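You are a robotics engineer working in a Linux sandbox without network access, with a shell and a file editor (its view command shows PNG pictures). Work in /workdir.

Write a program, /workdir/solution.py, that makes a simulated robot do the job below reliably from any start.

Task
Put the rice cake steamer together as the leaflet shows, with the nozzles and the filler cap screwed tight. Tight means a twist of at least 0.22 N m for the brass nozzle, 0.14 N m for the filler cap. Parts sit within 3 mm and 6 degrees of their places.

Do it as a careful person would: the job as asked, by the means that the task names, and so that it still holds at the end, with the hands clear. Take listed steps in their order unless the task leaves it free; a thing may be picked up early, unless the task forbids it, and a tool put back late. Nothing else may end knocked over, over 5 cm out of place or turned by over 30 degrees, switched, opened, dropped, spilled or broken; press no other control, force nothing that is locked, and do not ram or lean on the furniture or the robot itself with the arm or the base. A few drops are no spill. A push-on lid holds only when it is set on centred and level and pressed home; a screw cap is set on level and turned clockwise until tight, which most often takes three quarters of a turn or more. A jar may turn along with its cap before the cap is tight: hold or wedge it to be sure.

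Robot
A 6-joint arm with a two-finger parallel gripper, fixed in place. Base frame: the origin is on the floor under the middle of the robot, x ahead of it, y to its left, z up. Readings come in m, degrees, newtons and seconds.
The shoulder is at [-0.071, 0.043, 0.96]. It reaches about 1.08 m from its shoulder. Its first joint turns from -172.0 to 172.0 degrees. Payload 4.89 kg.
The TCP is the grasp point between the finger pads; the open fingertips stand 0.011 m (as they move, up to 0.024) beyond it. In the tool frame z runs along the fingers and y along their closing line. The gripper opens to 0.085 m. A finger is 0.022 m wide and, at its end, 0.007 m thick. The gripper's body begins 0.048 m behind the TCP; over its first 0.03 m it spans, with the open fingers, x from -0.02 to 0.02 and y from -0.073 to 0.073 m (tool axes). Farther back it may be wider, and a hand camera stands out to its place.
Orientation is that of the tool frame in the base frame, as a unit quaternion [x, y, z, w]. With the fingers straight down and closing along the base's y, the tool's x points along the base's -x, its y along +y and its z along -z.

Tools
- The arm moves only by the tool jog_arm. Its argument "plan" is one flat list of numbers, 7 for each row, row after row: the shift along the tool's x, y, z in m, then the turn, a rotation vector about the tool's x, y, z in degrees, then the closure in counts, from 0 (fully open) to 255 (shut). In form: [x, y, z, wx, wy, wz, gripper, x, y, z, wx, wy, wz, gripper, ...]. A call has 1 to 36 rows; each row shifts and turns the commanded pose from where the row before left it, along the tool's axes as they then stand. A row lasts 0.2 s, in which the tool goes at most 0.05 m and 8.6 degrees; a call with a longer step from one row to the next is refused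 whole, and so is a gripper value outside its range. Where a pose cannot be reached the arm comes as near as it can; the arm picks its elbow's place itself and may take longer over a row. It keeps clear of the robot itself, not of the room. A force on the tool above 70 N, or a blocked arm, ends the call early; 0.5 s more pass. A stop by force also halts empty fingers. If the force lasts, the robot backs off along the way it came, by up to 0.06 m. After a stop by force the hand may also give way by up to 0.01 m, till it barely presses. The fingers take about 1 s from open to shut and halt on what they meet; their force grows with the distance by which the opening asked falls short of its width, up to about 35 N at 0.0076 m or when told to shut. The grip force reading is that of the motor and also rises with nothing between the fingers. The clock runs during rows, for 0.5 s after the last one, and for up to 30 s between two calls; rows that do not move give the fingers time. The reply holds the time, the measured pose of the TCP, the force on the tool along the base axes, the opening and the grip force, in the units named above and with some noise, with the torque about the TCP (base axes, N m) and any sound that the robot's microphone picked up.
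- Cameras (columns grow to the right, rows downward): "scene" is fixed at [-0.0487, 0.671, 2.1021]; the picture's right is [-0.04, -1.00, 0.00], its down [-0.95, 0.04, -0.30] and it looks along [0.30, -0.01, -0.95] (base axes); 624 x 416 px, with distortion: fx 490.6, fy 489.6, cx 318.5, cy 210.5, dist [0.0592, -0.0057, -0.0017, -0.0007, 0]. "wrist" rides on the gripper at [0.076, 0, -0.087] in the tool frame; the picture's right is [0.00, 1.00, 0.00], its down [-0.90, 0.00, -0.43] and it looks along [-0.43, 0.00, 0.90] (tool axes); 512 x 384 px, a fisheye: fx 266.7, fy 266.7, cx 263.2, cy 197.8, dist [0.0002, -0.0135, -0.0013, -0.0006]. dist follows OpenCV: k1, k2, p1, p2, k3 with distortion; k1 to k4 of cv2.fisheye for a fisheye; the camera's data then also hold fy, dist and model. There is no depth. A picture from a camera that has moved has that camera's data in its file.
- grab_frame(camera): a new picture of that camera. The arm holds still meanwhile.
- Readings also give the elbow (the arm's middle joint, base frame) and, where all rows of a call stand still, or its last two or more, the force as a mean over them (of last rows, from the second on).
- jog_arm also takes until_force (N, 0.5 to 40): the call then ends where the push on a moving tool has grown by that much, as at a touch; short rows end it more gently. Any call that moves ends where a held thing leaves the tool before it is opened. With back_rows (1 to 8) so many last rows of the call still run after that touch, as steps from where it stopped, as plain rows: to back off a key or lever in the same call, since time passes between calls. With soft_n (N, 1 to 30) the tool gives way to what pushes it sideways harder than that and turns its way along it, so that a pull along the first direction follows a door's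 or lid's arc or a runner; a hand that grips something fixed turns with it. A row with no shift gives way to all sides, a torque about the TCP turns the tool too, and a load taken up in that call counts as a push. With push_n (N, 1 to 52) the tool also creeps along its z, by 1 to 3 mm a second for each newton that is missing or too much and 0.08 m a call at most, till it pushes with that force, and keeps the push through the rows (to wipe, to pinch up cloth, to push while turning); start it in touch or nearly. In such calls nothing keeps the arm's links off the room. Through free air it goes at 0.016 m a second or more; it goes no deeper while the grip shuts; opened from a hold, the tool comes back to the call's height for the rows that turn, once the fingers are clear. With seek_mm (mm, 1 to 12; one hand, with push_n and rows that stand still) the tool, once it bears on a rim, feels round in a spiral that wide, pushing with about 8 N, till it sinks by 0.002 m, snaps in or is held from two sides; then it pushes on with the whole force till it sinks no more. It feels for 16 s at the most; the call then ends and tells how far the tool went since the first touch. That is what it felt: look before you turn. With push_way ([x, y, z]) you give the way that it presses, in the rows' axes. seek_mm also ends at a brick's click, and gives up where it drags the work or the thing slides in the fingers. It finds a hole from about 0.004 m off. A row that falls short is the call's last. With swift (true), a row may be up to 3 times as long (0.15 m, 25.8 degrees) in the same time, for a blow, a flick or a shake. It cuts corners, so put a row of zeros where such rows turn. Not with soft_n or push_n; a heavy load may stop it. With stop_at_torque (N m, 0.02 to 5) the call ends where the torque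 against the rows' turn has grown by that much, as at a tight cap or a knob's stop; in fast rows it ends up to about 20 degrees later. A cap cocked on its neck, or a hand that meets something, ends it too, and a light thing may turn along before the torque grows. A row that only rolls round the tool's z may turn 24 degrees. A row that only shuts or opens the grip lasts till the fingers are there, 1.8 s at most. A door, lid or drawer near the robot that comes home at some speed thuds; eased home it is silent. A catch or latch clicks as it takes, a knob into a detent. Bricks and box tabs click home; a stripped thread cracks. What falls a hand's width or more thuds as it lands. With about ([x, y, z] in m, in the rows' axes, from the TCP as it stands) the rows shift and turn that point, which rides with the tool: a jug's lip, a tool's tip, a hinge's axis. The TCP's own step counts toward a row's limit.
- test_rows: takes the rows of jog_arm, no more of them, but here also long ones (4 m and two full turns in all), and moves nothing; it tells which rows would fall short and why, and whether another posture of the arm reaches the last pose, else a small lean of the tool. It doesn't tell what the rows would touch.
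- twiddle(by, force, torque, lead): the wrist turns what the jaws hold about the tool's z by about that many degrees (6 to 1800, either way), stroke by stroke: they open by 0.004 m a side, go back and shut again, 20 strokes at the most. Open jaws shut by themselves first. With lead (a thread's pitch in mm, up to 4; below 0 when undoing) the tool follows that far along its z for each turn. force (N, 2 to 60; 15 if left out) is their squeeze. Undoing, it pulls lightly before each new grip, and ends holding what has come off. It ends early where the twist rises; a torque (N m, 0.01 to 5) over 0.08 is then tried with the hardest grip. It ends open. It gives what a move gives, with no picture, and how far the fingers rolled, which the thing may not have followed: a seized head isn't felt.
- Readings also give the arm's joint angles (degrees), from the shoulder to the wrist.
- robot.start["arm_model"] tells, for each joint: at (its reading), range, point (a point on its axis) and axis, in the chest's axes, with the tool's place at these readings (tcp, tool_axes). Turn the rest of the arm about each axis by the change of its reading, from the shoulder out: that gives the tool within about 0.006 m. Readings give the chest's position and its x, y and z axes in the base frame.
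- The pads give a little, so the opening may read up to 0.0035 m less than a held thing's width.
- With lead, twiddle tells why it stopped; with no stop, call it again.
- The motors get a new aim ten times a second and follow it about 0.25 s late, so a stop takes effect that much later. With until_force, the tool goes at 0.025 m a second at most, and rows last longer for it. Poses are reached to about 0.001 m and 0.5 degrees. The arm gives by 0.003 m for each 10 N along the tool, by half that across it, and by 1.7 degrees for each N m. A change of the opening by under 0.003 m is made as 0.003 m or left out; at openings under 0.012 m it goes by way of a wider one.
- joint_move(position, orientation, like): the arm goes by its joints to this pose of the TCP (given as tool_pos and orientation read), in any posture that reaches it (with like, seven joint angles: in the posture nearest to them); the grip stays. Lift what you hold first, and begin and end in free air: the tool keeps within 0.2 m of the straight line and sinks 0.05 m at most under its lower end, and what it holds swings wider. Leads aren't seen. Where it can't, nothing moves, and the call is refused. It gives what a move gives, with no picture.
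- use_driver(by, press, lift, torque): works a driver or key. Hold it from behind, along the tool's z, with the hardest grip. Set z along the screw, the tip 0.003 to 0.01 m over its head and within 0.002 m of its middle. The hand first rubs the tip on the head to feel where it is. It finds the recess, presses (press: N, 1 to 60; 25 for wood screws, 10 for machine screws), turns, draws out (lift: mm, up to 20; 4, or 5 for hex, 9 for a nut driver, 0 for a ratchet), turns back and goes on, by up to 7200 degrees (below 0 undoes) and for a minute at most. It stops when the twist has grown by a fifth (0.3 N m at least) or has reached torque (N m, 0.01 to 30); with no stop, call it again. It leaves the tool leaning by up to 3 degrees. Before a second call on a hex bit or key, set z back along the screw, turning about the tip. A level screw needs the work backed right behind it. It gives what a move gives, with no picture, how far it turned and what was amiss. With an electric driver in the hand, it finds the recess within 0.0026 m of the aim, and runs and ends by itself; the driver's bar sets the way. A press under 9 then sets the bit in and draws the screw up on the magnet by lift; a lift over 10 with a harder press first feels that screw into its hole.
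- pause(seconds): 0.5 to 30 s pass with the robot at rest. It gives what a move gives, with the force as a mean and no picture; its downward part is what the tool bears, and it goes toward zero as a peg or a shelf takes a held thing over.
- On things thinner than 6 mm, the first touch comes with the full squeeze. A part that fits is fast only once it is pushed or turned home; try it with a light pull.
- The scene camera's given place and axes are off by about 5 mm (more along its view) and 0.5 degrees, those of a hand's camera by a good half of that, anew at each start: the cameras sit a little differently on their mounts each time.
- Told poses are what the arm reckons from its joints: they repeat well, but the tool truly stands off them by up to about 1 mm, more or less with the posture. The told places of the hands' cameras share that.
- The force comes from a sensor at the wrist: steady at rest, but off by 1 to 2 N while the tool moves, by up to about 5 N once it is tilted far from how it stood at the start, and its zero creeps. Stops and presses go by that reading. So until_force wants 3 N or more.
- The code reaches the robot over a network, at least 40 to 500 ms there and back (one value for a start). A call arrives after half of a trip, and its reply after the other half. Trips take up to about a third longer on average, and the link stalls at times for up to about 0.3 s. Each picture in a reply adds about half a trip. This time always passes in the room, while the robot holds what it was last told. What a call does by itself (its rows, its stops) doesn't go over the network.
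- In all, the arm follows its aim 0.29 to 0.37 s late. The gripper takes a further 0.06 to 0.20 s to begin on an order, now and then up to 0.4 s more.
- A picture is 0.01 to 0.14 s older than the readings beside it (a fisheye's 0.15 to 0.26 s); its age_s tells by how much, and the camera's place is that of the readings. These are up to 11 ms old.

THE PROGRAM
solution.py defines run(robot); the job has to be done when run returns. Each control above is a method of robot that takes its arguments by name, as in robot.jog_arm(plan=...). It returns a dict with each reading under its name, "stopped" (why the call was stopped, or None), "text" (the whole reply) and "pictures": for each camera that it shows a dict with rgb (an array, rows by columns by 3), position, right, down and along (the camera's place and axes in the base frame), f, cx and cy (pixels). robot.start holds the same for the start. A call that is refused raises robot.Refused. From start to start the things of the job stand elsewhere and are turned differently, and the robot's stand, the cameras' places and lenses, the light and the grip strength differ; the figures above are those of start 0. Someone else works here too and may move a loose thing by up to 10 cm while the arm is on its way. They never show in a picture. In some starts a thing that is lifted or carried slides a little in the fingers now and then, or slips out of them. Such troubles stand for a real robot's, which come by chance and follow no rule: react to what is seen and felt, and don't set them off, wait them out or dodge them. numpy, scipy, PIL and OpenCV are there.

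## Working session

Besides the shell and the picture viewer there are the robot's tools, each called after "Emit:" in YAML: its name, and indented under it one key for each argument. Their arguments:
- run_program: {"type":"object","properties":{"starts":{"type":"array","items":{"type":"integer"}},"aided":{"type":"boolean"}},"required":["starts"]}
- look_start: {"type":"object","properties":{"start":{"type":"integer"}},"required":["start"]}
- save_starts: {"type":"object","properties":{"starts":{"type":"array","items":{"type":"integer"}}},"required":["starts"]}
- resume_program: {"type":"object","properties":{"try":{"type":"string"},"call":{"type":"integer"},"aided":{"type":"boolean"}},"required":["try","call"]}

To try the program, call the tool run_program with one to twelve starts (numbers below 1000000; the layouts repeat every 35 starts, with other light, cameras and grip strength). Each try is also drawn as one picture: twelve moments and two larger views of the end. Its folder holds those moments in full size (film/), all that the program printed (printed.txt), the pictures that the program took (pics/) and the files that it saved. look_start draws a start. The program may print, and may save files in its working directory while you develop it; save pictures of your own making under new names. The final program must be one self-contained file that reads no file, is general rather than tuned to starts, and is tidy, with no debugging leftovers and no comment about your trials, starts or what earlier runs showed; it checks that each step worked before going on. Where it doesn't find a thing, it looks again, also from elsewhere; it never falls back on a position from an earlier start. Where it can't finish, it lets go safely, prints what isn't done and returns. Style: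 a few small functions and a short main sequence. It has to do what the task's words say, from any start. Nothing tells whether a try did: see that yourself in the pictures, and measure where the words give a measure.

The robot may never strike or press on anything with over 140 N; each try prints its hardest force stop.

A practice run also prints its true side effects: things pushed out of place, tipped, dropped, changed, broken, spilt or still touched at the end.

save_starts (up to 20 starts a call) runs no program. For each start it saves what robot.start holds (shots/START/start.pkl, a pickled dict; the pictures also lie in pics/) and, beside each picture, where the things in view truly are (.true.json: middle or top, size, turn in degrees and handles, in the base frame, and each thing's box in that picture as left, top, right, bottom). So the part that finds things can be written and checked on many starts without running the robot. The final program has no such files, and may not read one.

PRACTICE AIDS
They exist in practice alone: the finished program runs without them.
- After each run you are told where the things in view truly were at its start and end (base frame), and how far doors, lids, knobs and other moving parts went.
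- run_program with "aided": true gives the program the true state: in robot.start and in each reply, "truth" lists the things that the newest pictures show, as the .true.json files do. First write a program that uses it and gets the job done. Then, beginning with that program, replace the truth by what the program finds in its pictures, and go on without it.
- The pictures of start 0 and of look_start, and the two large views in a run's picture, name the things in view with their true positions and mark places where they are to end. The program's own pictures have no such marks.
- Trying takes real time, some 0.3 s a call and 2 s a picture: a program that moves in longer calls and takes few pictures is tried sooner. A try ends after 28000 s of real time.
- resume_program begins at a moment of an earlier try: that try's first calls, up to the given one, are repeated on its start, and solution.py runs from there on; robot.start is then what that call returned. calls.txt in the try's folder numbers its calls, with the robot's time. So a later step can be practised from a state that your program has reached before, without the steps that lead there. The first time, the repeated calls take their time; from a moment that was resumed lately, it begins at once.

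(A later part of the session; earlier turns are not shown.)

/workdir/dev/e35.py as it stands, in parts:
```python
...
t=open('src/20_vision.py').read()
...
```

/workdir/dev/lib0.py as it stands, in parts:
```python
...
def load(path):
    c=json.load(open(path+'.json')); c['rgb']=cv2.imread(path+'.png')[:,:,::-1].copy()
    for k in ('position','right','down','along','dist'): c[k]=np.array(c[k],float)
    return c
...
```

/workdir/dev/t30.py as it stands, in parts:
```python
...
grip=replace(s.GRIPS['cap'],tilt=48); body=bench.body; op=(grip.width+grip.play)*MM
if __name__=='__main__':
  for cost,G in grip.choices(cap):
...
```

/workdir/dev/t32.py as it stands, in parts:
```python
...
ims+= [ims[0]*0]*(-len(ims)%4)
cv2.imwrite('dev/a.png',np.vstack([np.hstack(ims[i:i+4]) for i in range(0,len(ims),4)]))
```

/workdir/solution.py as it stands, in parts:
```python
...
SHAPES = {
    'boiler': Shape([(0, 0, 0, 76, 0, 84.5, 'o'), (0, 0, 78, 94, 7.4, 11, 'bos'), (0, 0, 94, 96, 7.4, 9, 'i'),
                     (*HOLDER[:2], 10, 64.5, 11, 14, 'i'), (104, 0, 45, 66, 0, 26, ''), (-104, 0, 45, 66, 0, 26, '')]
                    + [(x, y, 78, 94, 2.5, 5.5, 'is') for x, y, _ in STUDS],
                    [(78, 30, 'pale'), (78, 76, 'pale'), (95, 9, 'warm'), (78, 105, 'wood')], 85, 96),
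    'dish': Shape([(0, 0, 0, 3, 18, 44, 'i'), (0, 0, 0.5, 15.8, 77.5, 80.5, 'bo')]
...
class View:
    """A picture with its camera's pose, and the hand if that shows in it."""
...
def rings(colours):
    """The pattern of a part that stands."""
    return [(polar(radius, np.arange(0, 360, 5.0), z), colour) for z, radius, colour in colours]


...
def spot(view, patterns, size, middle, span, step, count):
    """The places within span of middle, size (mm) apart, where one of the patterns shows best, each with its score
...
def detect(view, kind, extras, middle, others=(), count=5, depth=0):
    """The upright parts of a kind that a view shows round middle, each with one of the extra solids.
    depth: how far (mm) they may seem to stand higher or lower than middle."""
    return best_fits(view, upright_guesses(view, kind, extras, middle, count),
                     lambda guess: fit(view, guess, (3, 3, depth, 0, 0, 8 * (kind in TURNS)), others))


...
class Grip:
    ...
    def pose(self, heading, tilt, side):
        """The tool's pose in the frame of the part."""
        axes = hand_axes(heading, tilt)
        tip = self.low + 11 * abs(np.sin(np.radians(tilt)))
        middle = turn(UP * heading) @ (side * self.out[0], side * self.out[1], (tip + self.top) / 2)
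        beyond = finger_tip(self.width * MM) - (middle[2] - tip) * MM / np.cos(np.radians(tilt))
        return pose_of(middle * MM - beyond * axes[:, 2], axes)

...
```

Emit:
run_program:
  starts: [32,33,34,405,406,407,408,409,410,411,412,413]

```text
start 32: the program ran to its end; ended at 737 s after 362 calls; force stops 0; side effects: none; picture: runs/029_start32/film.png
truly, at the start (base frame, m): steamer boiler middle [0.565, 0.662, 0.788], turned -54.0 degrees; drip dish middle [0.392, 0.895, 0.752], turned -18.0 degrees; bamboo tube middle [0.702, 0.492, 0.799], turned -44.0 degrees; rattan sleeve middle [0.642, 0.43, 0.764], turned -44.0 degrees; bamboo tube middle [0.754, 0.442, 0.799], turned -4.0 degrees; rattan sleeve middle [0.721, 0.386, 0.764], turned 46.0 degrees; bamboo tube middle [0.805, 0.392, 0.799], turned 36.0 degrees; rattan sleeve middle [0.745, 0.329, 0.764], turned -44.0 degrees; push stick middle [0.849, 0.468, 0.813], turned -44.0 degrees; brass nozzle middle [0.252, 0.848, 0.76], turned -43.0 degrees; brass nozzle middle [0.303, 0.8, 0.76], turned -43.0 degrees; brass nozzle middle [0.354, 0.752, 0.76], turned -43.0 degrees; filler cap middle [0.778, 0.538, 0.755], turned -44.0 degrees
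truly, at the end (base frame, m): steamer boiler middle [0.565, 0.662, 0.788], turned -53.0 degrees; drip dish middle [0.563, 0.661, 0.826], turned -53.0 degrees; bamboo tube middle [0.569, 0.606, 0.888], turned -28.0 degrees; rattan sleeve middle [0.514, 0.682, 0.893], turned -28.0 degrees; bamboo tube middle [0.514, 0.682, 0.888], turned 22.0 degrees; rattan sleeve middle [0.606, 0.693, 0.893], turned 12.0 degrees; bamboo tube middle [0.606, 0.693, 0.888], turned 22.0 degrees; rattan sleeve middle [0.569, 0.607, 0.893], turned -22.0 degrees; push stick middle [0.587, 0.759, 0.827], turned -28.0 degrees; brass nozzle middle [0.569, 0.607, 0.837], turned -88.0 degrees; brass nozzle middle [0.514, 0.682, 0.837], turned -32.0 degrees; brass nozzle middle [0.607, 0.693, 0.837], turned -144.0 degrees; filler cap middle [0.563, 0.661, 0.833], turned 2.0 degrees; leaflet middle [0.68, 0.969, 0.873], turned -52.0 degrees; drip dish tray middle [0.365, 0.865, 0.747], turned -43.0 degrees; bamboo tube tray middle [0.75, 0.438, 0.752], turned -44.0 degrees
The nozzle is tight at 0.42 N m.
The nozzle is tight at 0.34 N m.
The nozzle is tight at 0.50 N m.
The cap is tight at 0.20 N m.

start 33: the program ran to its end; ended at 934 s after 409 calls; force stops 0; side effects: none; picture: runs/029_start33/film.png
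truly, at the start (base frame, m): steamer boiler middle [0.349, 0.475, 0.788], turned -45.0 degrees; drip dish middle [0.242, 0.817, 0.752], turned -16.0 degrees; bamboo tube middle [0.575, 0.437, 0.799], turned -45.0 degrees; rattan sleeve middle [0.513, 0.375, 0.764], turned -45.0 degrees; bamboo tube middle [0.631, 0.41, 0.799], turned -26.0 degrees; rattan sleeve middle [0.554, 0.31, 0.764], turned -53.0 degrees; bamboo tube middle [0.66, 0.333, 0.799], turned -175.0 degrees; rattan sleeve middle [0.615, 0.273, 0.764], turned -45.0 degrees; push stick middle [0.721, 0.41, 0.813], turned -45.0 degrees; brass nozzle middle [0.104, 0.766, 0.76], turned -41.0 degrees; brass nozzle middle [0.156, 0.72, 0.76], turned -41.0 degrees; brass nozzle middle [0.209, 0.673, 0.76], turned -41.0 degrees; filler cap middle [0.65, 0.481, 0.755], turned -45.0 degrees
truly, at the end (base frame, m): steamer boiler middle [0.347, 0.474, 0.788], turned -46.0 degrees; drip dish middle [0.344, 0.472, 0.826], turned -46.0 degrees; bamboo tube middle [0.384, 0.509, 0.888], turned -31.0 degrees; rattan sleeve middle [0.358, 0.418, 0.893], turned -31.0 degrees; bamboo tube middle [0.293, 0.486, 0.888], turned 1.0 degrees; rattan sleeve middle [0.294, 0.487, 0.893], turned -27.0 degrees; bamboo tube middle [0.358, 0.419, 0.888], turned -151.0 degrees; rattan sleeve middle [0.383, 0.509, 0.893], turned -11.0 degrees; push stick middle [0.356, 0.574, 0.827], turned -18.0 degrees; brass nozzle middle [0.384, 0.51, 0.837], turned -155.0 degrees; brass nozzle middle [0.294, 0.487, 0.837], turned -39.0 degrees; brass nozzle middle [0.359, 0.42, 0.837], turned -84.0 degrees; filler cap middle [0.346, 0.472, 0.833], turned 9.0 degrees; drip dish tray middle [0.216, 0.787, 0.747], turned -41.0 degrees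; bamboo tube tray middle [0.622, 0.382, 0.752], turned -45.0 degrees; leaflet middle [0.62, 0.864, 0.873], turned -45.0 degrees
Trouble: the boiler was not found
Trouble: the boiler was not found
The nozzle is tight at 0.36 N m.
The nozzle is tight at 0.50 N m.
The nozzle is tight at 0.42 N m.
The cap is tight at 0.23 N m.
Trouble: the sleeve is no longer where it was

start 34: the program ran to its end; ended at 896 s after 371 calls; force stops 0; side effects: none; picture: runs/029_start34/film.png
truly, at the start (base frame, m): steamer boiler middle [0.487, 0.663, 0.788], turned 72.0 degrees; drip dish middle [0.27, 0.862, 0.752], turned -14.0 degrees; bamboo tube middle [0.607, 0.462, 0.799], turned -53.0 degrees; rattan sleeve middle [0.537, 0.41, 0.764], turned -53.0 degrees; bamboo tube middle [0.661, 0.414, 0.799], turned 176.0 degrees; rattan sleeve middle [0.581, 0.352, 0.764], turned -53.0 degrees; bamboo tube middle [0.693, 0.347, 0.799], turned 27.0 degrees; rattan sleeve middle [0.624, 0.295, 0.764], turned -53.0 degrees; push stick middle [0.748, 0.416, 0.813], turned -53.0 degrees; brass nozzle middle [0.134, 0.805, 0.76], turned -39.0 degrees; brass nozzle middle [0.167, 0.746, 0.76], turned 164.0 degrees; brass nozzle middle [0.243, 0.717, 0.76], turned -39.0 degrees; filler cap middle [0.688, 0.496, 0.755], turned -53.0 degrees; bamboo tube tray middle [0.646, 0.402, 0.752], turned -53.0 degrees
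truly, at the end (base frame, m): steamer boiler middle [0.486, 0.663, 0.788], turned 72.0 degrees; drip dish middle [0.489, 0.663, 0.826], turned -48.0 degrees; bamboo tube middle [0.437, 0.68, 0.888], turned -31.0 degrees; rattan sleeve middle [0.438, 0.68, 0.893], turned -31.0 degrees; bamboo tube middle [0.529, 0.699, 0.888], turned -162.0 degrees; rattan sleeve middle [0.501, 0.61, 0.893], turned -30.0 degrees; bamboo tube middle [0.5, 0.61, 0.888], turned 49.0 degrees; rattan sleeve middle [0.53, 0.699, 0.893], turned -22.0 degrees; push stick middle [0.394, 0.625, 0.827], turned 19.0 degrees; brass nozzle middle [0.5, 0.61, 0.837], turned -94.0 degrees; brass nozzle middle [0.437, 0.679, 0.837], turned 170.0 degrees; brass nozzle middle [0.529, 0.698, 0.837], turned -141.0 degrees; filler cap middle [0.489, 0.662, 0.833], turned -21.0 degrees; drip dish tray middle [0.245, 0.831, 0.747], turned -39.0 degrees; bamboo tube tray middle [0.646, 0.402, 0.752], turned -53.0 degrees; leaflet middle [0.727, 0.853, 0.873], turned -48.0 degrees
The nozzle is tight at 0.41 N m.
The nozzle is tight at 0.44 N m.
The nozzle is tight at 0.39 N m.
Trouble: the cap is no longer where it was
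The cap is tight at 0.24 N m.

start 405: the program ran to its end; ended at 817 s after 386 calls; force stops 0; side effects: none; picture: runs/029_start405/film.png
truly, at the start (base frame, m): steamer boiler middle [0.59, 0.694, 0.788], turned 177.0 degrees; drip dish middle [0.381, 0.891, 0.752], turned -20.0 degrees; bamboo tube middle [0.716, 0.507, 0.799], turned -45.0 degrees; rattan sleeve middle [0.655, 0.446, 0.764], turned -45.0 degrees; bamboo tube middle [0.785, 0.473, 0.799], turned -65.0 degrees; rattan sleeve middle [0.682, 0.375, 0.764], turned 155.0 degrees; bamboo tube middle [0.799, 0.402, 0.799], turned -37.0 degrees; rattan sleeve middle [0.737, 0.338, 0.764], turned -144.0 degrees; push stick middle [0.862, 0.481, 0.813], turned -45.0 degrees; brass nozzle middle [0.24, 0.849, 0.76], turned -45.0 degrees; brass nozzle middle [0.29, 0.799, 0.76], turned -45.0 degrees; brass nozzle middle [0.339, 0.75, 0.76], turned -45.0 degrees; filler cap middle [0.792, 0.552, 0.755], turned -45.0 degrees
truly, at the end (base frame, m): steamer boiler middle [0.59, 0.694, 0.788], turned 176.0 degrees; drip dish middle [0.591, 0.696, 0.826], turned -64.0 degrees; bamboo tube middle [0.586, 0.642, 0.888], turned -29.0 degrees; rattan sleeve middle [0.545, 0.726, 0.893], turned -59.0 degrees; bamboo tube middle [0.638, 0.72, 0.888], turned -69.0 degrees; rattan sleeve middle [0.638, 0.72, 0.893], turned 101.0 degrees; bamboo tube middle [0.545, 0.726, 0.888], turned -60.0 degrees; rattan sleeve middle [0.586, 0.641, 0.893], turned -118.0 degrees; push stick middle [0.649, 0.614, 0.827], turned -10.0 degrees; brass nozzle middle [0.586, 0.642, 0.837], turned -106.0 degrees; brass nozzle middle [0.545, 0.726, 0.837], turned -55.0 degrees; brass nozzle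 middle [0.638, 0.72, 0.837], turned -124.0 degrees; filler cap middle [0.59, 0.696, 0.833], turned 14.0 degrees; bamboo tube tray middle [0.763, 0.453, 0.752], turned -45.0 degrees; leaflet middle [0.801, 0.896, 0.873], turned -50.0 degrees
The nozzle is tight at 0.45 N m.
The nozzle is tight at 0.32 N m.
The nozzle is tight at 0.42 N m.
The cap is tight at 0.28 N m.

start 406: the program ran to its end; ended at 769 s after 374 calls; force stops 0; side effects: none; picture: runs/029_start406/film.png
truly, at the start (base frame, m): steamer boiler middle [0.54, 0.632, 0.788], turned -42.0 degrees; drip dish middle [0.358, 0.873, 0.752], turned -20.0 degrees; bamboo tube middle [0.677, 0.477, 0.799], turned -42.0 degrees; rattan sleeve middle [0.619, 0.412, 0.764], turned -42.0 degrees; bamboo tube middle [0.731, 0.429, 0.799], turned -2.0 degrees; rattan sleeve middle [0.673, 0.364, 0.764], turned -42.0 degrees; bamboo tube middle [0.785, 0.382, 0.799], turned 38.0 degrees; rattan sleeve middle [0.727, 0.317, 0.764], turned -42.0 degrees; push stick middle [0.825, 0.46, 0.813], turned -42.0 degrees; brass nozzle middle [0.217, 0.83, 0.76], turned -45.0 degrees; brass nozzle middle [0.266, 0.781, 0.76], turned -45.0 degrees; brass nozzle middle [0.316, 0.732, 0.76], turned -45.0 degrees; filler cap middle [0.75, 0.526, 0.755], turned -42.0 degrees
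truly, at the end (base frame, m): steamer boiler middle [0.54, 0.632, 0.788], turned -42.0 degrees; drip dish middle [0.538, 0.631, 0.826], turned -42.0 degrees; bamboo tube middle [0.555, 0.578, 0.888], turned -34.0 degrees; rattan sleeve middle [0.574, 0.669, 0.893], turned -25.0 degrees; bamboo tube middle [0.574, 0.67, 0.888], turned 16.0 degrees; rattan sleeve middle [0.486, 0.641, 0.893], turned -14.0 degrees; bamboo tube middle [0.486, 0.641, 0.888], turned 66.0 degrees; rattan sleeve middle [0.555, 0.579, 0.893], turned -13.0 degrees; push stick middle [0.541, 0.731, 0.827], turned -34.0 degrees; brass nozzle middle [0.486, 0.641, 0.837], turned -32.0 degrees; brass nozzle middle [0.555, 0.579, 0.837], turned -84.0 degrees; filler cap middle [0.539, 0.63, 0.833], turned 13.0 degrees; leaflet middle [0.766, 0.88, 0.873], turned -45.0 degrees; drip dish tray middle [0.33, 0.845, 0.747], turned -45.0 degrees; bamboo tube tray middle [0.727, 0.426, 0.752], turned -42.0 degrees
The nozzle is tight at 0.45 N m.
The nozzle is tight at 0.36 N m.
The nozzle is tight at 0.44 N m.
The cap is tight at 0.24 N m.

start 407: the program ran to its end; ended at 1160 s after 435 calls; force stops 0; side effects: none; picture: runs/029_start407/film.png
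truly, at the start (base frame, m): steamer boiler middle [0.518, 0.585, 0.788], turned -39.0 degrees; drip dish middle [0.336, 0.835, 0.752], turned -20.0 degrees; bamboo tube middle [0.646, 0.436, 0.799], turned -45.0 degrees; rattan sleeve middle [0.584, 0.375, 0.764], turned -45.0 degrees; bamboo tube middle [0.725, 0.391, 0.799], turned 133.0 degrees; rattan sleeve middle [0.635, 0.324, 0.764], turned -45.0 degrees; bamboo tube middle [0.747, 0.334, 0.799], turned 35.0 degrees; rattan sleeve middle [0.686, 0.273, 0.764], turned -45.0 degrees; push stick middle [0.792, 0.41, 0.813], turned -45.0 degrees; brass nozzle middle [0.194, 0.793, 0.76], turned -45.0 degrees; brass nozzle middle [0.243, 0.743, 0.76], turned -45.0 degrees; brass nozzle middle [0.292, 0.693, 0.76], turned -45.0 degrees; filler cap middle [0.721, 0.481, 0.755], turned -45.0 degrees
truly, at the end (base frame, m): steamer boiler middle [0.519, 0.586, 0.788], turned -39.0 degrees; drip dish middle [0.517, 0.585, 0.826], turned -39.0 degrees; bamboo tube middle [0.464, 0.593, 0.888], turned -24.0 degrees; rattan sleeve middle [0.464, 0.593, 0.893], turned -24.0 degrees; bamboo tube middle [0.536, 0.534, 0.888], turned 153.0 degrees; rattan sleeve middle [0.536, 0.533, 0.893], turned -27.0 degrees; bamboo tube middle [0.551, 0.626, 0.888], turned 66.0 degrees; rattan sleeve middle [0.551, 0.626, 0.893], turned -15.0 degrees; push stick middle [0.515, 0.686, 0.827], turned -14.0 degrees; brass nozzle middle [0.537, 0.534, 0.837], turned 111.0 degrees; brass nozzle middle [0.551, 0.626, 0.837], turned -141.0 degrees; brass nozzle middle [0.464, 0.593, 0.837], turned -31.0 degrees; filler cap middle [0.517, 0.584, 0.833], turned -5.0 degrees; leaflet middle [0.694, 0.85, 0.873], turned -54.0 degrees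; drip dish tray middle [0.313, 0.807, 0.747], turned -45.0 degrees; bamboo tube tray middle [0.693, 0.382, 0.752], turned -45.0 degrees
The nozzle is tight at 0.41 N m.
Trouble: the arm was stopped (stopped in row 4: the held thing left the tool; the commanded pose is now the measured one)
The nozzle is tight at 0.34 N m.
Trouble: the nozzle is no longer where it was
Trouble: the part is not in the fingers
The nozzle is tight at 0.35 N m.
The cap is tight at 0.23 N m.
Trouble: the sleeve is no longer where it was

start 408: the program ran to its end; ended at 718 s after 353 calls; force stops 0; side effects: none; picture: runs/029_start408/film.png
truly, at the start (base frame, m): steamer boiler middle [0.535, 0.687, 0.788], turned -106.0 degrees; drip dish middle [0.353, 0.932, 0.752], turned -24.0 degrees; bamboo tube middle [0.683, 0.544, 0.799], turned -44.0 degrees; rattan sleeve middle [0.623, 0.482, 0.764], turned -44.0 degrees; bamboo tube middle [0.735, 0.494, 0.799], turned -4.0 degrees; rattan sleeve middle [0.655, 0.419, 0.764], turned -97.0 degrees; bamboo tube middle [0.787, 0.444, 0.799], turned 36.0 degrees; rattan sleeve middle [0.726, 0.382, 0.764], turned -44.0 degrees; push stick middle [0.83, 0.521, 0.813], turned -44.0 degrees; brass nozzle middle [0.199, 0.87, 0.76], turned 128.0 degrees; brass nozzle middle [0.246, 0.837, 0.76], turned -149.0 degrees; brass nozzle middle [0.302, 0.794, 0.76], turned -49.0 degrees; filler cap middle [0.758, 0.59, 0.755], turned -44.0 degrees
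truly, at the end (base frame, m): steamer boiler middle [0.535, 0.688, 0.788], turned -106.0 degrees; drip dish middle [0.533, 0.689, 0.826], turned -106.0 degrees; bamboo tube middle [0.585, 0.674, 0.888], turned -30.0 degrees; rattan sleeve middle [0.52, 0.743, 0.893], turned -61.0 degrees; bamboo tube middle [0.52, 0.742, 0.888], turned -31.0 degrees; rattan sleeve middle [0.495, 0.651, 0.893], turned -73.0 degrees; bamboo tube middle [0.494, 0.651, 0.888], turned 60.0 degrees; rattan sleeve middle [0.586, 0.674, 0.893], turned -50.0 degrees; push stick middle [0.627, 0.729, 0.827], turned -30.0 degrees; brass nozzle middle [0.585, 0.673, 0.837], turned 134.0 degrees; brass nozzle middle [0.52, 0.741, 0.837], turned 165.0 degrees; brass nozzle middle [0.494, 0.651, 0.837], turned 16.0 degrees; filler cap middle [0.533, 0.689, 0.833], turned 24.0 degrees; leaflet middle [0.836, 0.853, 0.873], turned -54.0 degrees; bamboo tube tray middle [0.732, 0.491, 0.752], turned -44.0 degrees; drip dish tray middle [0.323, 0.906, 0.747], turned -49.0 degrees
The nozzle is tight at 0.52 N m.
The nozzle is tight at 0.39 N m.
The nozzle is tight at 0.52 N m.
The cap is tight at 0.20 N m.

start 409: the program ran to its end; ended at 952 s after 417 calls; force stops 0; side effects: none; picture: runs/029_start409/film.png
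truly, at the start (base frame, m): steamer boiler middle [0.449, 0.67, 0.788], turned 39.0 degrees; drip dish middle [0.231, 0.859, 0.752], turned -28.0 degrees; bamboo tube middle [0.57, 0.516, 0.799], turned -48.0 degrees; rattan sleeve middle [0.506, 0.457, 0.764], turned -48.0 degrees; bamboo tube middle [0.618, 0.463, 0.799], turned -8.0 degrees; rattan sleeve middle [0.554, 0.404, 0.764], turned -48.0 degrees; bamboo tube middle [0.654, 0.398, 0.799], turned -58.0 degrees; rattan sleeve middle [0.603, 0.351, 0.764], turned -48.0 degrees; push stick middle [0.715, 0.483, 0.813], turned -48.0 degrees; brass nozzle middle [0.085, 0.838, 0.76], turned -53.0 degrees; brass nozzle middle [0.127, 0.782, 0.76], turned -53.0 degrees; brass nozzle middle [0.168, 0.726, 0.76], turned -53.0 degrees; filler cap middle [0.647, 0.557, 0.755], turned -48.0 degrees; drip dish tray middle [0.199, 0.835, 0.747], turned -53.0 degrees
truly, at the end (base frame, m): steamer boiler middle [0.449, 0.669, 0.788], turned 38.0 degrees; drip dish middle [0.451, 0.667, 0.826], turned -82.0 degrees; bamboo tube middle [0.418, 0.709, 0.888], turned -29.0 degrees; rattan sleeve middle [0.417, 0.709, 0.893], turned -30.0 degrees; bamboo tube middle [0.504, 0.675, 0.888], turned 12.0 degrees; rattan sleeve middle [0.504, 0.675, 0.893], turned -26.0 degrees; bamboo tube middle [0.431, 0.618, 0.888], turned -30.0 degrees; rattan sleeve middle [0.431, 0.617, 0.893], turned 0.0 degrees; push stick middle [0.35, 0.689, 0.827], turned -19.0 degrees; brass nozzle middle [0.431, 0.617, 0.837], turned -152.0 degrees; brass nozzle middle [0.417, 0.71, 0.837], turned -82.0 degrees; filler cap middle [0.45, 0.667, 0.833], turned -30.0 degrees; drip dish tray middle [0.199, 0.835, 0.747], turned -53.0 degrees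; leaflet middle [0.633, 0.938, 0.873], turned -41.0 degrees; bamboo tube tray middle [0.618, 0.465, 0.752], turned -48.0 degrees
Trouble: the arm was stopped (stopped in row 5: the held thing left the tool; the commanded pose is now the measured one)
The nozzle is tight at 0.35 N m.
The nozzle is tight at 0.31 N m.
The nozzle is tight at 0.37 N m.
The cap is tight at 0.21 N m.
Trouble: the arm was stopped (stopped in row 5: the held thing left the tool; the commanded pose is now the measured one)
Trouble: the sleeve is no longer where it was

start 410: the program ran to its end; ended at 743 s after 357 calls; force stops 0; side effects: none; picture: runs/029_start410/film.png
truly, at the start (base frame, m): steamer boiler middle [0.401, 0.601, 0.788], turned 31.0 degrees; drip dish middle [0.201, 0.884, 0.752], turned -11.0 degrees; bamboo tube middle [0.54, 0.472, 0.799], turned -45.0 degrees; rattan sleeve middle [0.478, 0.41, 0.764], turned -45.0 degrees; bamboo tube middle [0.573, 0.412, 0.799], turned -61.0 degrees; rattan sleeve middle [0.529, 0.359, 0.764], turned -45.0 degrees; bamboo tube middle [0.641, 0.37, 0.799], turned 35.0 degrees; rattan sleeve middle [0.58, 0.308, 0.764], turned -45.0 degrees; push stick middle [0.686, 0.445, 0.813], turned -45.0 degrees; brass nozzle middle [0.068, 0.821, 0.76], turned -36.0 degrees; brass nozzle middle [0.124, 0.779, 0.76], turned -36.0 degrees; brass nozzle middle [0.181, 0.738, 0.76], turned -36.0 degrees; filler cap middle [0.615, 0.516, 0.755], turned -45.0 degrees
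truly, at the end (base frame, m): steamer boiler middle [0.401, 0.601, 0.788], turned 31.0 degrees; drip dish middle [0.402, 0.599, 0.826], turned -89.0 degrees; bamboo tube middle [0.456, 0.599, 0.888], turned -29.0 degrees; rattan sleeve middle [0.375, 0.645, 0.893], turned -21.0 degrees; bamboo tube middle [0.376, 0.551, 0.888], turned -40.0 degrees; rattan sleeve middle [0.456, 0.599, 0.893], turned -25.0 degrees; bamboo tube middle [0.375, 0.645, 0.888], turned 66.0 degrees; rattan sleeve middle [0.376, 0.551, 0.893], turned -14.0 degrees; push stick middle [0.306, 0.633, 0.827], turned -15.0 degrees; brass nozzle middle [0.376, 0.552, 0.837], turned -144.0 degrees; brass nozzle middle [0.456, 0.6, 0.837], turned 177.0 degrees; brass nozzle middle [0.374, 0.645, 0.837], turned -70.0 degrees; filler cap middle [0.402, 0.599, 0.833], turned -35.0 degrees; drip dish tray middle [0.178, 0.852, 0.747], turned -36.0 degrees; leaflet middle [0.525, 0.947, 0.873], turned -46.0 degrees; bamboo tube tray middle [0.587, 0.417, 0.752], turned -45.0 degrees
The nozzle is tight at 0.50 N m.
The nozzle is tight at 0.34 N m.
The nozzle is tight at 0.48 N m.
The cap is tight at 0.24 N m.

start 411: the program ran to its end; ended at 819 s after 385 calls; force stops 0; side effects: none; picture: runs/029_start411/film.png
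truly, at the start (base frame, m): steamer boiler middle [0.537, 0.708, 0.788], turned 116.0 degrees; drip dish middle [0.337, 0.929, 0.752], turned -17.0 degrees; bamboo tube middle [0.681, 0.542, 0.799], turned -45.0 degrees; rattan sleeve middle [0.619, 0.481, 0.764], turned -45.0 degrees; bamboo tube middle [0.742, 0.515, 0.799], turned -166.0 degrees; rattan sleeve middle [0.663, 0.409, 0.764], turned 126.0 degrees; bamboo tube middle [0.783, 0.441, 0.799], turned 35.0 degrees; rattan sleeve middle [0.721, 0.379, 0.764], turned -45.0 degrees; push stick middle [0.827, 0.516, 0.813], turned -45.0 degrees; brass nozzle middle [0.198, 0.88, 0.76], turned -42.0 degrees; brass nozzle middle [0.25, 0.833, 0.76], turned -42.0 degrees; brass nozzle middle [0.302, 0.786, 0.76], turned -42.0 degrees; filler cap middle [0.757, 0.587, 0.755], turned -45.0 degrees; bamboo tube tray middle [0.728, 0.488, 0.752], turned -45.0 degrees
truly, at the end (base frame, m): steamer boiler middle [0.537, 0.708, 0.788], turned 116.0 degrees; drip dish middle [0.538, 0.71, 0.826], turned -4.0 degrees; bamboo tube middle [0.491, 0.686, 0.888], turned -28.0 degrees; rattan sleeve middle [0.544, 0.763, 0.893], turned -89.0 degrees; bamboo tube middle [0.584, 0.679, 0.888], turned -149.0 degrees; rattan sleeve middle [0.491, 0.687, 0.893], turned 143.0 degrees; bamboo tube middle [0.543, 0.763, 0.888], turned 11.0 degrees; rattan sleeve middle [0.585, 0.68, 0.893], turned -49.0 degrees; push stick middle [0.497, 0.616, 0.827], turned -29.0 degrees; brass nozzle middle [0.543, 0.763, 0.837], turned -100.0 degrees; brass nozzle middle [0.49, 0.686, 0.837], turned 7.0 degrees; brass nozzle middle [0.584, 0.679, 0.837], turned -42.0 degrees; filler cap middle [0.539, 0.709, 0.833], turned 32.0 degrees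; bamboo tube tray middle [0.728, 0.488, 0.752], turned -45.0 degrees; leaflet middle [0.811, 0.836, 0.873], turned -40.0 degrees; drip dish tray middle [0.311, 0.9, 0.747], turned -42.0 degrees
The nozzle is tight at 0.39 N m.
The nozzle is tight at 0.38 N m.
The nozzle is tight at 0.39 N m.
The cap is tight at 0.23 N m.

start 412: the program ran to its end; ended at 852 s after 371 calls; force stops 0; side effects: none; picture: runs/029_start412/film.png
truly, at the start (base frame, m): steamer boiler middle [0.465, 0.691, 0.788], turned -140.0 degrees; drip dish middle [0.286, 0.928, 0.752], turned -16.0 degrees; bamboo tube middle [0.605, 0.548, 0.799], turned -45.0 degrees; rattan sleeve middle [0.543, 0.487, 0.764], turned -45.0 degrees; bamboo tube middle [0.668, 0.521, 0.799], turned 44.0 degrees; rattan sleeve middle [0.574, 0.413, 0.764], turned -40.0 degrees; bamboo tube middle [0.706, 0.447, 0.799], turned 35.0 degrees; rattan sleeve middle [0.645, 0.385, 0.764], turned -45.0 degrees; push stick middle [0.751, 0.522, 0.813], turned -45.0 degrees; brass nozzle middle [0.137, 0.863, 0.76], turned 152.0 degrees; brass nozzle middle [0.2, 0.831, 0.76], turned -41.0 degrees; brass nozzle middle [0.253, 0.784, 0.76], turned -41.0 degrees; filler cap middle [0.68, 0.593, 0.755], turned -45.0 degrees
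truly, at the end (base frame, m): steamer boiler middle [0.465, 0.691, 0.788], turned -140.0 degrees; drip dish middle [0.463, 0.693, 0.826], turned -20.0 degrees; bamboo tube middle [0.497, 0.651, 0.888], turned -35.0 degrees; rattan sleeve middle [0.497, 0.651, 0.893], turned -35.0 degrees; bamboo tube middle [0.482, 0.742, 0.888], turned 64.0 degrees; rattan sleeve middle [0.482, 0.743, 0.893], turned -31.0 degrees; bamboo tube middle [0.41, 0.684, 0.888], turned 65.0 degrees; rattan sleeve middle [0.41, 0.683, 0.893], turned -16.0 degrees; push stick middle [0.565, 0.674, 0.827], turned -5.0 degrees; brass nozzle middle [0.41, 0.683, 0.837], turned 176.0 degrees; brass nozzle middle [0.498, 0.651, 0.837], turned -67.0 degrees; brass nozzle middle [0.482, 0.743, 0.837], turned -118.0 degrees; filler cap middle [0.463, 0.692, 0.833], turned 15.0 degrees; leaflet middle [0.723, 0.863, 0.873], turned -37.0 degrees; bamboo tube tray middle [0.652, 0.494, 0.752], turned -45.0 degrees
The nozzle is tight at 0.54 N m.
The nozzle is tight at 0.39 N m.
The nozzle is tight at 0.47 N m.
The cap is tight at 0.22 N m.

start 413: the program ran to its end; ended at 850 s after 368 calls; force stops 0; side effects: none; picture: runs/029_start413/film.png
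truly, at the start (base frame, m): steamer boiler middle [0.516, 0.626, 0.788], turned -155.0 degrees; drip dish middle [0.334, 0.831, 0.752], turned -24.0 degrees; bamboo tube middle [0.639, 0.432, 0.799], turned -50.0 degrees; rattan sleeve middle [0.572, 0.375, 0.764], turned -50.0 degrees; bamboo tube middle [0.685, 0.377, 0.799], turned -10.0 degrees; rattan sleeve middle [0.619, 0.321, 0.764], turned -50.0 degrees; bamboo tube middle [0.719, 0.31, 0.799], turned 85.0 degrees; rattan sleeve middle [0.665, 0.266, 0.764], turned -50.0 degrees; push stick middle [0.782, 0.393, 0.813], turned -50.0 degrees; brass nozzle middle [0.19, 0.8, 0.76], turned -49.0 degrees; brass nozzle middle [0.235, 0.747, 0.76], turned -49.0 degrees; brass nozzle middle [0.281, 0.693, 0.76], turned -49.0 degrees; filler cap middle [0.718, 0.47, 0.755], turned -50.0 degrees; bamboo tube tray middle [0.681, 0.373, 0.752], turned -50.0 degrees
truly, at the end (base frame, m): steamer boiler middle [0.517, 0.625, 0.788], turned -156.0 degrees; drip dish middle [0.517, 0.628, 0.826], turned -36.0 degrees; bamboo tube middle [0.537, 0.578, 0.888], turned -35.0 degrees; rattan sleeve middle [0.463, 0.633, 0.893], turned -25.0 degrees; bamboo tube middle [0.548, 0.671, 0.888], turned 10.0 degrees; rattan sleeve middle [0.538, 0.578, 0.893], turned -25.0 degrees; bamboo tube middle [0.462, 0.633, 0.888], turned 119.0 degrees; rattan sleeve middle [0.548, 0.671, 0.893], turned -16.0 degrees; push stick middle [0.606, 0.582, 0.827], turned -16.0 degrees; brass nozzle middle [0.462, 0.634, 0.837], turned -33.0 degrees; brass nozzle middle [0.548, 0.671, 0.837], turned -142.0 degrees; brass nozzle middle [0.537, 0.578, 0.837], turned -83.0 degrees; filler cap middle [0.516, 0.628, 0.833], turned -8.0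 degrees; leaflet middle [0.728, 0.81, 0.873], turned -46.0 degrees; bamboo tube tray middle [0.681, 0.373, 0.752], turned -50.0 degrees
The nozzle is tight at 0.39 N m.
The nozzle is tight at 0.44 N m.
The nozzle is tight at 0.34 N m.
The cap is tight at 0.26 N m.
```

```bash
cd /workdir; ls runs/029_start33 runs/029_start33/film; ls runs/029_start33/pics | grep png | head -30; sed -n 1,70p runs/029_start33/calls.txt | tr '\n' ';'
```

```text
runs/029_start33:
calls.txt
film
film.png
pics
printed.txt
solution.py

runs/029_start33/film:
00_0s.png
01_35s.png
02_60s.png
03_104s.png
04_160s.png
05_230s.png
06_288s.png
07_397s.png
08_551s.png
09_718s.png
10_806s.png
11_934s.png
000_scene.png
000_wrist.png
001_scene.png
005_wrist.png
008_wrist.png
011_wrist.png
013_wrist.png
016_wrist.png
019_wrist.png
022_wrist.png
025_scene.png
029_wrist.png
032_wrist.png
034_wrist.png
037_wrist.png
039_wrist.png
042_wrist.png
044_wrist.png
047_wrist.png
050_scene.png
054_wrist.png
057_wrist.png
060_wrist.png
064_wrist.png
066_wrist.png
070_wrist.png
072_wrist.png
076_wrist.png
084_wrist.png
086_wrist.png
1 0.1 s grab_frame;2 4.0 s jog_arm;3 5.7 s jog_arm;4 5.8 s grab_frame;5 12.3 s jog_arm;6 12.4 s grab_frame;7 19.0 s jog_arm;8 19.1 s grab_frame;9 22.4 s jog_arm;10 22.6 s grab_frame;11 29.1 s jog_arm;12 29.3 s grab_frame;13 35.4 s jog_arm;14 35.6 s grab_frame;15 44.3 s jog_arm;16 44.5 s grab_frame;17 46.1 s jog_arm;18 48.3 s jog_arm;19 48.5 s grab_frame;20 54.6 s jog_arm;21 56.2 s jog_arm;22 56.4 s grab_frame;23 60.1 s jog_arm;24 60.3 s grab_frame;25 63.8 s jog_arm;26 64.0 s grab_frame;27 73.0 s jog_arm;28 73.2 s grab_frame;29 76.2 s jog_arm;30 76.3 s grab_frame;31 79.0 s jog_arm;32 79.1 s grab_frame;33 83.6 s jog_arm;34 83.8 s grab_frame;35 87.2 s jog_arm;36 87.4 s grab_frame;37 89.0 s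 jog_arm;38 91.2 s jog_arm;39 91.4 s grab_frame;40 97.8 s jog_arm;41 99.5 s jog_arm;42 99.6 s grab_frame;43 103.7 s jog_arm;44 103.8 s grab_frame;45 110.0 s jog_arm;46 110.2 s grab_frame;47 119.4 s jog_arm;48 121.5 s jog_arm;49 121.6 s grab_frame;50 125.2 s jog_arm;51 125.4 s grab_frame;52 132.4 s jog_arm;53 133.8 s jog_arm;54 134.0 s grab_frame;55 137.6 s jog_arm;56 137.7 s grab_frame;57 141.1 s jog_arm;58 142.6 s jog_arm;59 142.7 s grab_frame;60 145.9 s jog_arm;61 149.2 s jog_arm;62 152.9 s jog_arm;63 154.8 s jog_arm;64 159.9 s jog_arm;65 160.1 s grab_frame;66 166.8 s jog_arm;67 166.9 s grab_frame;68 172.6 s jog_arm;69 172.8 s grab_frame;70 177.4 s jog_arm;
```

View /workdir/runs/029_start33/film.png

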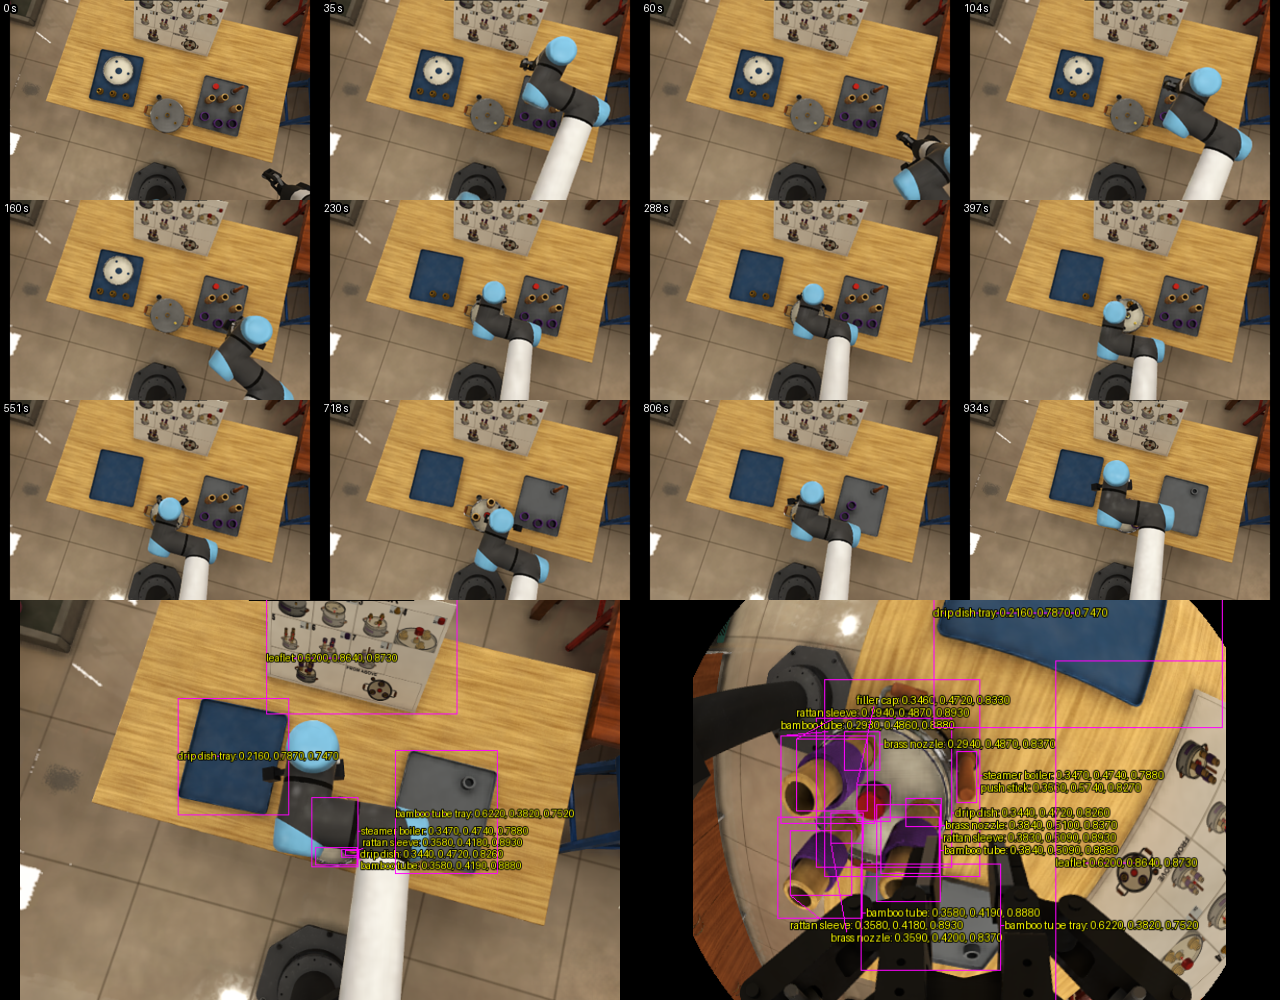

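```bash
cd /workdir; cat runs/029_start33/pics/005_wrist.json | head -c 900; echo; cat > dev/t33.py <<'EOF'
import pickle,sys,numpy as np,importlib.util,glob,cv2,json
from PIL import Image
sp=importlib.util.spec_from_file_location('s','solution.py'); s=importlib.util.module_from_spec(sp); sys.modules['s']=s; sp.loader.exec_module(s)
np.set_printoptions(suppress=True,precision=3)
def pic(f):
    d=json.load(open(f.replace('.png','.json'))); d['rgb']=np.array(Image.open(f).convert('RGB')); return d
if __name__=='__main__':
  D='runs/029_start33/pics/'
  ims=[]
  for f in sorted(glob.glob(D+'*.png'))[2:22]:
    p=pic(f); p.setdefault('model','pinhole'); v=s.View(p)
    if 'scene' in f:
        print(f[-13:],[(pl,round(sc,3)) for pl,sc,_ in s.spot(v,[s.rings(s.BARE_BOILER)],100,np.array([0.4,0.3,0.74]),0.9,0.003,5)])
    else:
        b=np.array([0.349,0.475,0.74])
        sp_=s.spot(v,[s.rings(s.SHAPES['boiler'].colours)],100,b,0.28,0.0015,3)
        fits=s.detect(v,'boiler',[()],b,(),3,8)
        print(f[-13:],v.pose[:3,3],[(pl[:2],round(sc,3)) for pl,sc,_ in sp_[:2]],[(t.foot,round(q,2)) for t,q in fits])
    ims.append(cv2.putText(cv2.resize(p['rgb'][:,:,::-1].copy(),(320,240)),f[-13:-4],(4,20),0,0.6,(0,255,0),2))
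  cv2.imwrite('dev/a.png',np.vstack([np.hstack(ims[i:i+4]) for i in range(0,20,4)]))
EOF
python3 dev/t33.py
```

```text
{"position": [0.6104, 0.5412, 1.1263], "right": [-0.7009, 0.7133, -0.0009], "down": [0.6149, 0.605, 0.5058], "along": [0.3614, 0.354, -0.8626], "f": 266.7, "cx": 263.2, "cy": 197.8, "fy": 266.7, "dist": [0.0002, -0.0135, -0.0013, -0.0006], "model": "fisheye", "age_s": 0.199}
001_scene.png [(array([0.766, 0.696, 0.74 ]), 0.106), (array([0.346, 0.48 , 0.74 ]), 0.087), (array([0.685, 0.516, 0.74 ]), 0.084), (array([0.565, 0.444, 0.74 ]), 0.083), (array([0.445, 0.459, 0.74 ]), 0.076)]
005_wrist.png [0.61  0.541 1.126] [(array([0.593, 0.689]), 0.037), (array([0.576, 0.524]), 0.03)] []
008_wrist.png [0.612 0.46  1.126] [(array([0.629, 0.417]), 0.048), (array([0.59 , 0.677]), 0.047)] []
011_wrist.png [ 0.693 -0.18   1.126] [(array([0.069, 0.195]), 0.0), (array([0.069, 0.195]), 0.0)] []
013_wrist.png [0.699 0.162 1.127] [(array([0.599, 0.39 ]), 0.05), (array([0.612, 0.489]), 0.0)] []
016_wrist.png [ 0.518 -0.472  1.126] [(array([0.069, 0.195]), 0.0), (array([0.069, 0.195]), 0.0)] []
019_wrist.png [0.532 0.46  1.125] [(array([0.629, 0.473]), 0.143), (array([0.629, 0.693]), 0.07)] [(array([0.626, 0.476, 0.722]), 0.49)]
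022_wrist.png [ 0.221 -0.638  1.125] [(array([0.069, 0.195]), 0.0), (array([0.069, 0.195]), 0.0)] []
025_scene.png [(array([0.778, 0.705, 0.74 ]), 0.099), (array([0.349, 0.477, 0.74 ]), 0.095), (array([0.565, 0.444, 0.74 ]), 0.086), (array([0.685, 0.516, 0.74 ]), 0.085), (array([0.388, 0.57 , 0.74 ]), 0.074)]
029_wrist.png [0.702 0.156 1.127] [(array([0.599, 0.387]), 0.046), (array([0.614, 0.486]), 0.0)] []
032_wrist.png [0.529 0.148 1.126] [(array([0.626, 0.392]), 0.146), (array([0.629, 0.202]), 0.087)] [(array([0.629, 0.39 , 0.743]), 0.54)]
034_wrist.png [0.598 0.091 1.126] [(array([0.629, 0.359]), 0.245), (array([0.563, 0.195]), 0.012)] [(array([0.622, 0.361, 0.746]), 0.55)]
037_wrist.png [-0.01  -0.57   1.125] [(array([0.069, 0.195]), 0.0), (array([0.069, 0.195]), 0.0)] []
039_wrist.png [ 0.277 -0.623  1.127] [(array([0.069, 0.195]), 0.0), (array([0.069, 0.195]), 0.0)] []
042_wrist.png [-0.004 -0.557  1.127] [(array([0.069, 0.195]), 0.0), (array([0.069, 0.195]), 0.0)] []
044_wrist.png [ 0.559 -0.43   1.129] [(array([0.069, 0.195]), 0.0), (array([0.069, 0.195]), 0.0)] []
047_wrist.png [ 0.091 -0.299  1.127] [(array([0.069, 0.195]), 0.0), (array([0.069, 0.195]), 0.0)] []
050_scene.png [(array([0.778, 0.705, 0.74 ]), 0.101), (array([0.565, 0.444, 0.74 ]), 0.095), (array([0.685, 0.516, 0.74 ]), 0.083), (array([0.346, 0.48 , 0.74 ]), 0.078), (array([0.445, 0.459, 0.74 ]), 0.076)]
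054_wrist.png [0.619 0.456 1.126] [(array([0.59 , 0.678]), 0.049), (array([0.588, 0.441]), 0.041)] []
057_wrist.png [0.495 0.386 1.126] [(array([0.351, 0.473]), 0.269), (array([0.627, 0.458]), 0.143)] [(array([0.348, 0.474, 0.738]), 0.99), (array([0.626, 0.464, 0.733]), 0.46)]
```

View /workdir/dev/a.png

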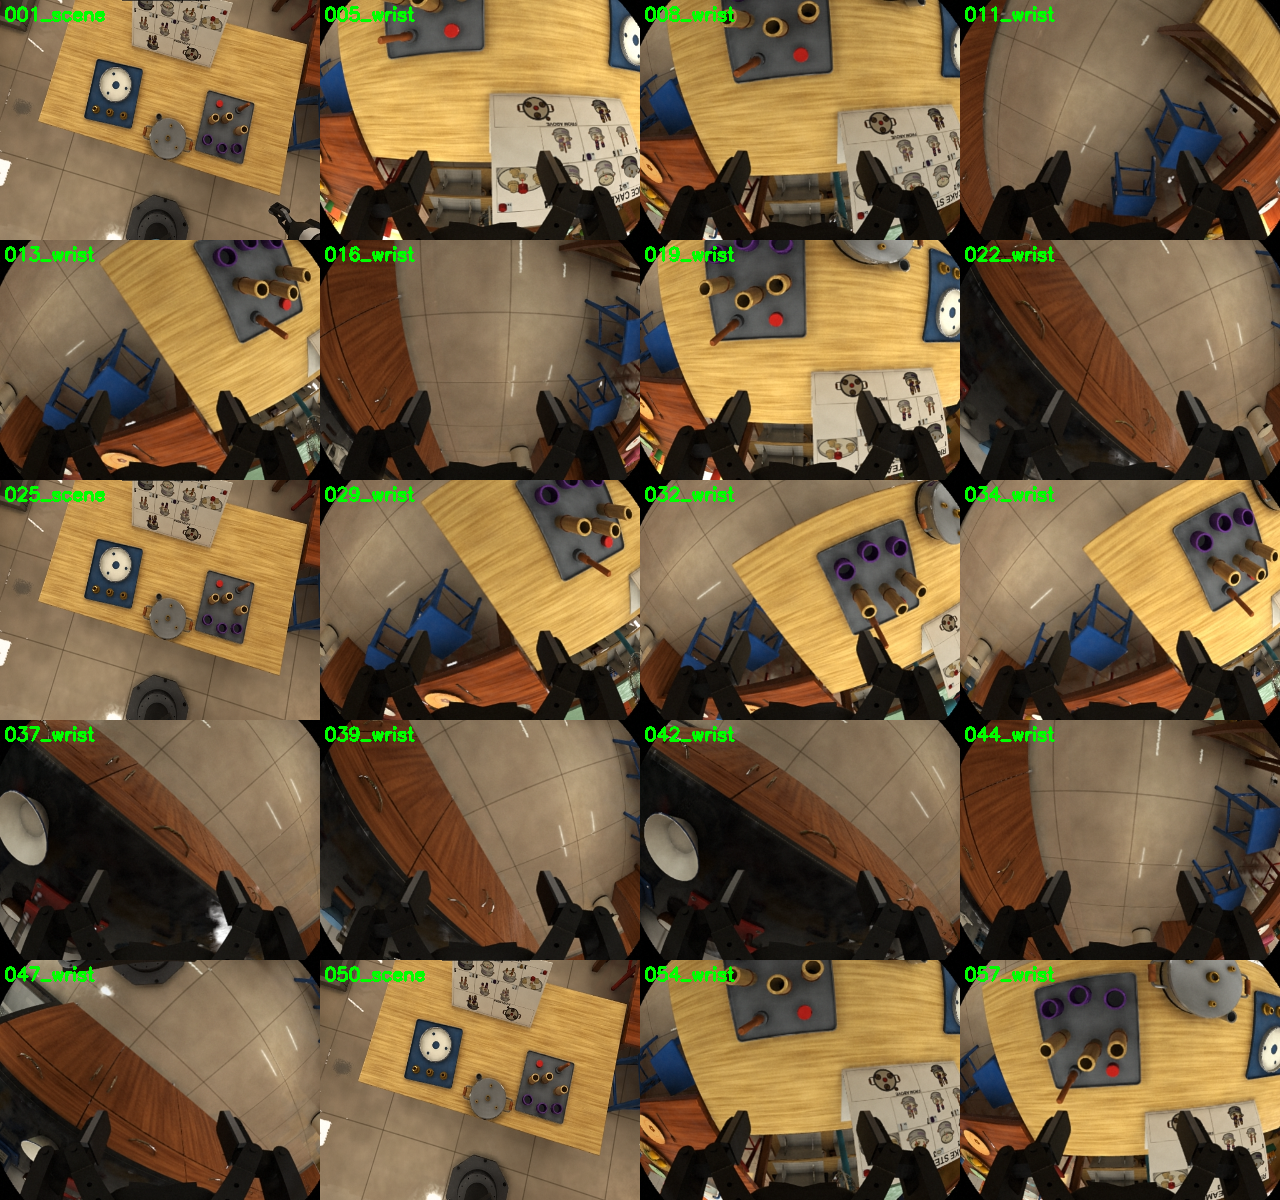

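```bash
cd /workdir; ls shots | sort -n | tr '\n' ' '; echo; ls shots/28 shots/28/pics; ls runs/*/pics/001_scene.png | wc -l
```

```text
0 1 2 3 4 5 6 7 8 9 10 11 12 13 14 15 16 17 18 19 28 
shots/28:
pics
start.pkl

shots/28/pics:
000_scene.json
000_scene.png
000_scene.true.json
000_wrist.json
000_wrist.png
000_wrist.true.json
13
```

Emit:
save_starts:
  starts: [33,1433,1468,1503,1538,1573,1608,1643,1678,1713,32,34,1432,1434,1467,1469,1502,1504,1537,1539]

```text
shots/33: start.pkl, pics/000_scene.true.json, pics/000_wrist.true.json
shots/1433: start.pkl, pics/000_scene.true.json, pics/000_wrist.true.json
shots/1468: start.pkl, pics/000_scene.true.json, pics/000_wrist.true.json
shots/1503: start.pkl, pics/000_scene.true.json, pics/000_wrist.true.json
shots/1538: start.pkl, pics/000_scene.true.json, pics/000_wrist.true.json
shots/1573: start.pkl, pics/000_scene.true.json, pics/000_wrist.true.json
shots/1608: start.pkl, pics/000_scene.true.json, pics/000_wrist.true.json
shots/1643: start.pkl, pics/000_scene.true.json, pics/000_wrist.true.json
shots/1678: start.pkl, pics/000_scene.true.json, pics/000_wrist.true.json
shots/1713: start.pkl, pics/000_scene.true.json, pics/000_wrist.true.json
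shots/32: start.pkl, pics/000_scene.true.json, pics/000_wrist.true.json
shots/34: start.pkl, pics/000_scene.true.json, pics/000_wrist.true.json
shots/1432: start.pkl, pics/000_scene.true.json, pics/000_wrist.true.json
shots/1434: start.pkl, pics/000_scene.true.json, pics/000_wrist.true.json
shots/1467: start.pkl, pics/000_scene.true.json, pics/000_wrist.true.json
shots/1469: start.pkl, pics/000_scene.true.json, pics/000_wrist.true.json
shots/1502: start.pkl, pics/000_scene.true.json, pics/000_wrist.true.json
shots/1504: start.pkl, pics/000_scene.true.json, pics/000_wrist.true.json
shots/1537: start.pkl, pics/000_scene.true.json, pics/000_wrist.true.json
shots/1539: start.pkl, pics/000_scene.true.json, pics/000_wrist.true.json
```

Emit:
save_starts:
  starts: [2100,2101,2102,2103,2104,2105,2106,2107,2108,2109,2110,2111,2112,2113,2114,2115,2116,2117,2118,2119]

```text
shots/2100: start.pkl, pics/000_scene.true.json, pics/000_wrist.true.json
shots/2101: start.pkl, pics/000_scene.true.json, pics/000_wrist.true.json
shots/2102: start.pkl, pics/000_scene.true.json, pics/000_wrist.true.json
shots/2103: start.pkl, pics/000_scene.true.json, pics/000_wrist.true.json
shots/2104: start.pkl, pics/000_scene.true.json, pics/000_wrist.true.json
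shots/2105: start.pkl, pics/000_scene.true.json, pics/000_wrist.true.json
shots/2106: start.pkl, pics/000_scene.true.json, pics/000_wrist.true.json
shots/2107: start.pkl, pics/000_scene.true.json, pics/000_wrist.true.json
shots/2108: start.pkl, pics/000_scene.true.json, pics/000_wrist.true.json
shots/2109: start.pkl, pics/000_scene.true.json, pics/000_wrist.true.json
shots/2110: start.pkl, pics/000_scene.true.json, pics/000_wrist.true.json
shots/2111: start.pkl, pics/000_scene.true.json, pics/000_wrist.true.json
shots/2112: start.pkl, pics/000_scene.true.json, pics/000_wrist.true.json
shots/2113: start.pkl, pics/000_scene.true.json, pics/000_wrist.true.json
shots/2114: start.pkl, pics/000_scene.true.json, pics/000_wrist.true.json
shots/2115: start.pkl, pics/000_scene.true.json, pics/000_wrist.true.json
shots/2116: start.pkl, pics/000_scene.true.json, pics/000_wrist.true.json
shots/2117: start.pkl, pics/000_scene.true.json, pics/000_wrist.true.json
shots/2118: start.pkl, pics/000_scene.true.json, pics/000_wrist.true.json
shots/2119: start.pkl, pics/000_scene.true.json, pics/000_wrist.true.json
```

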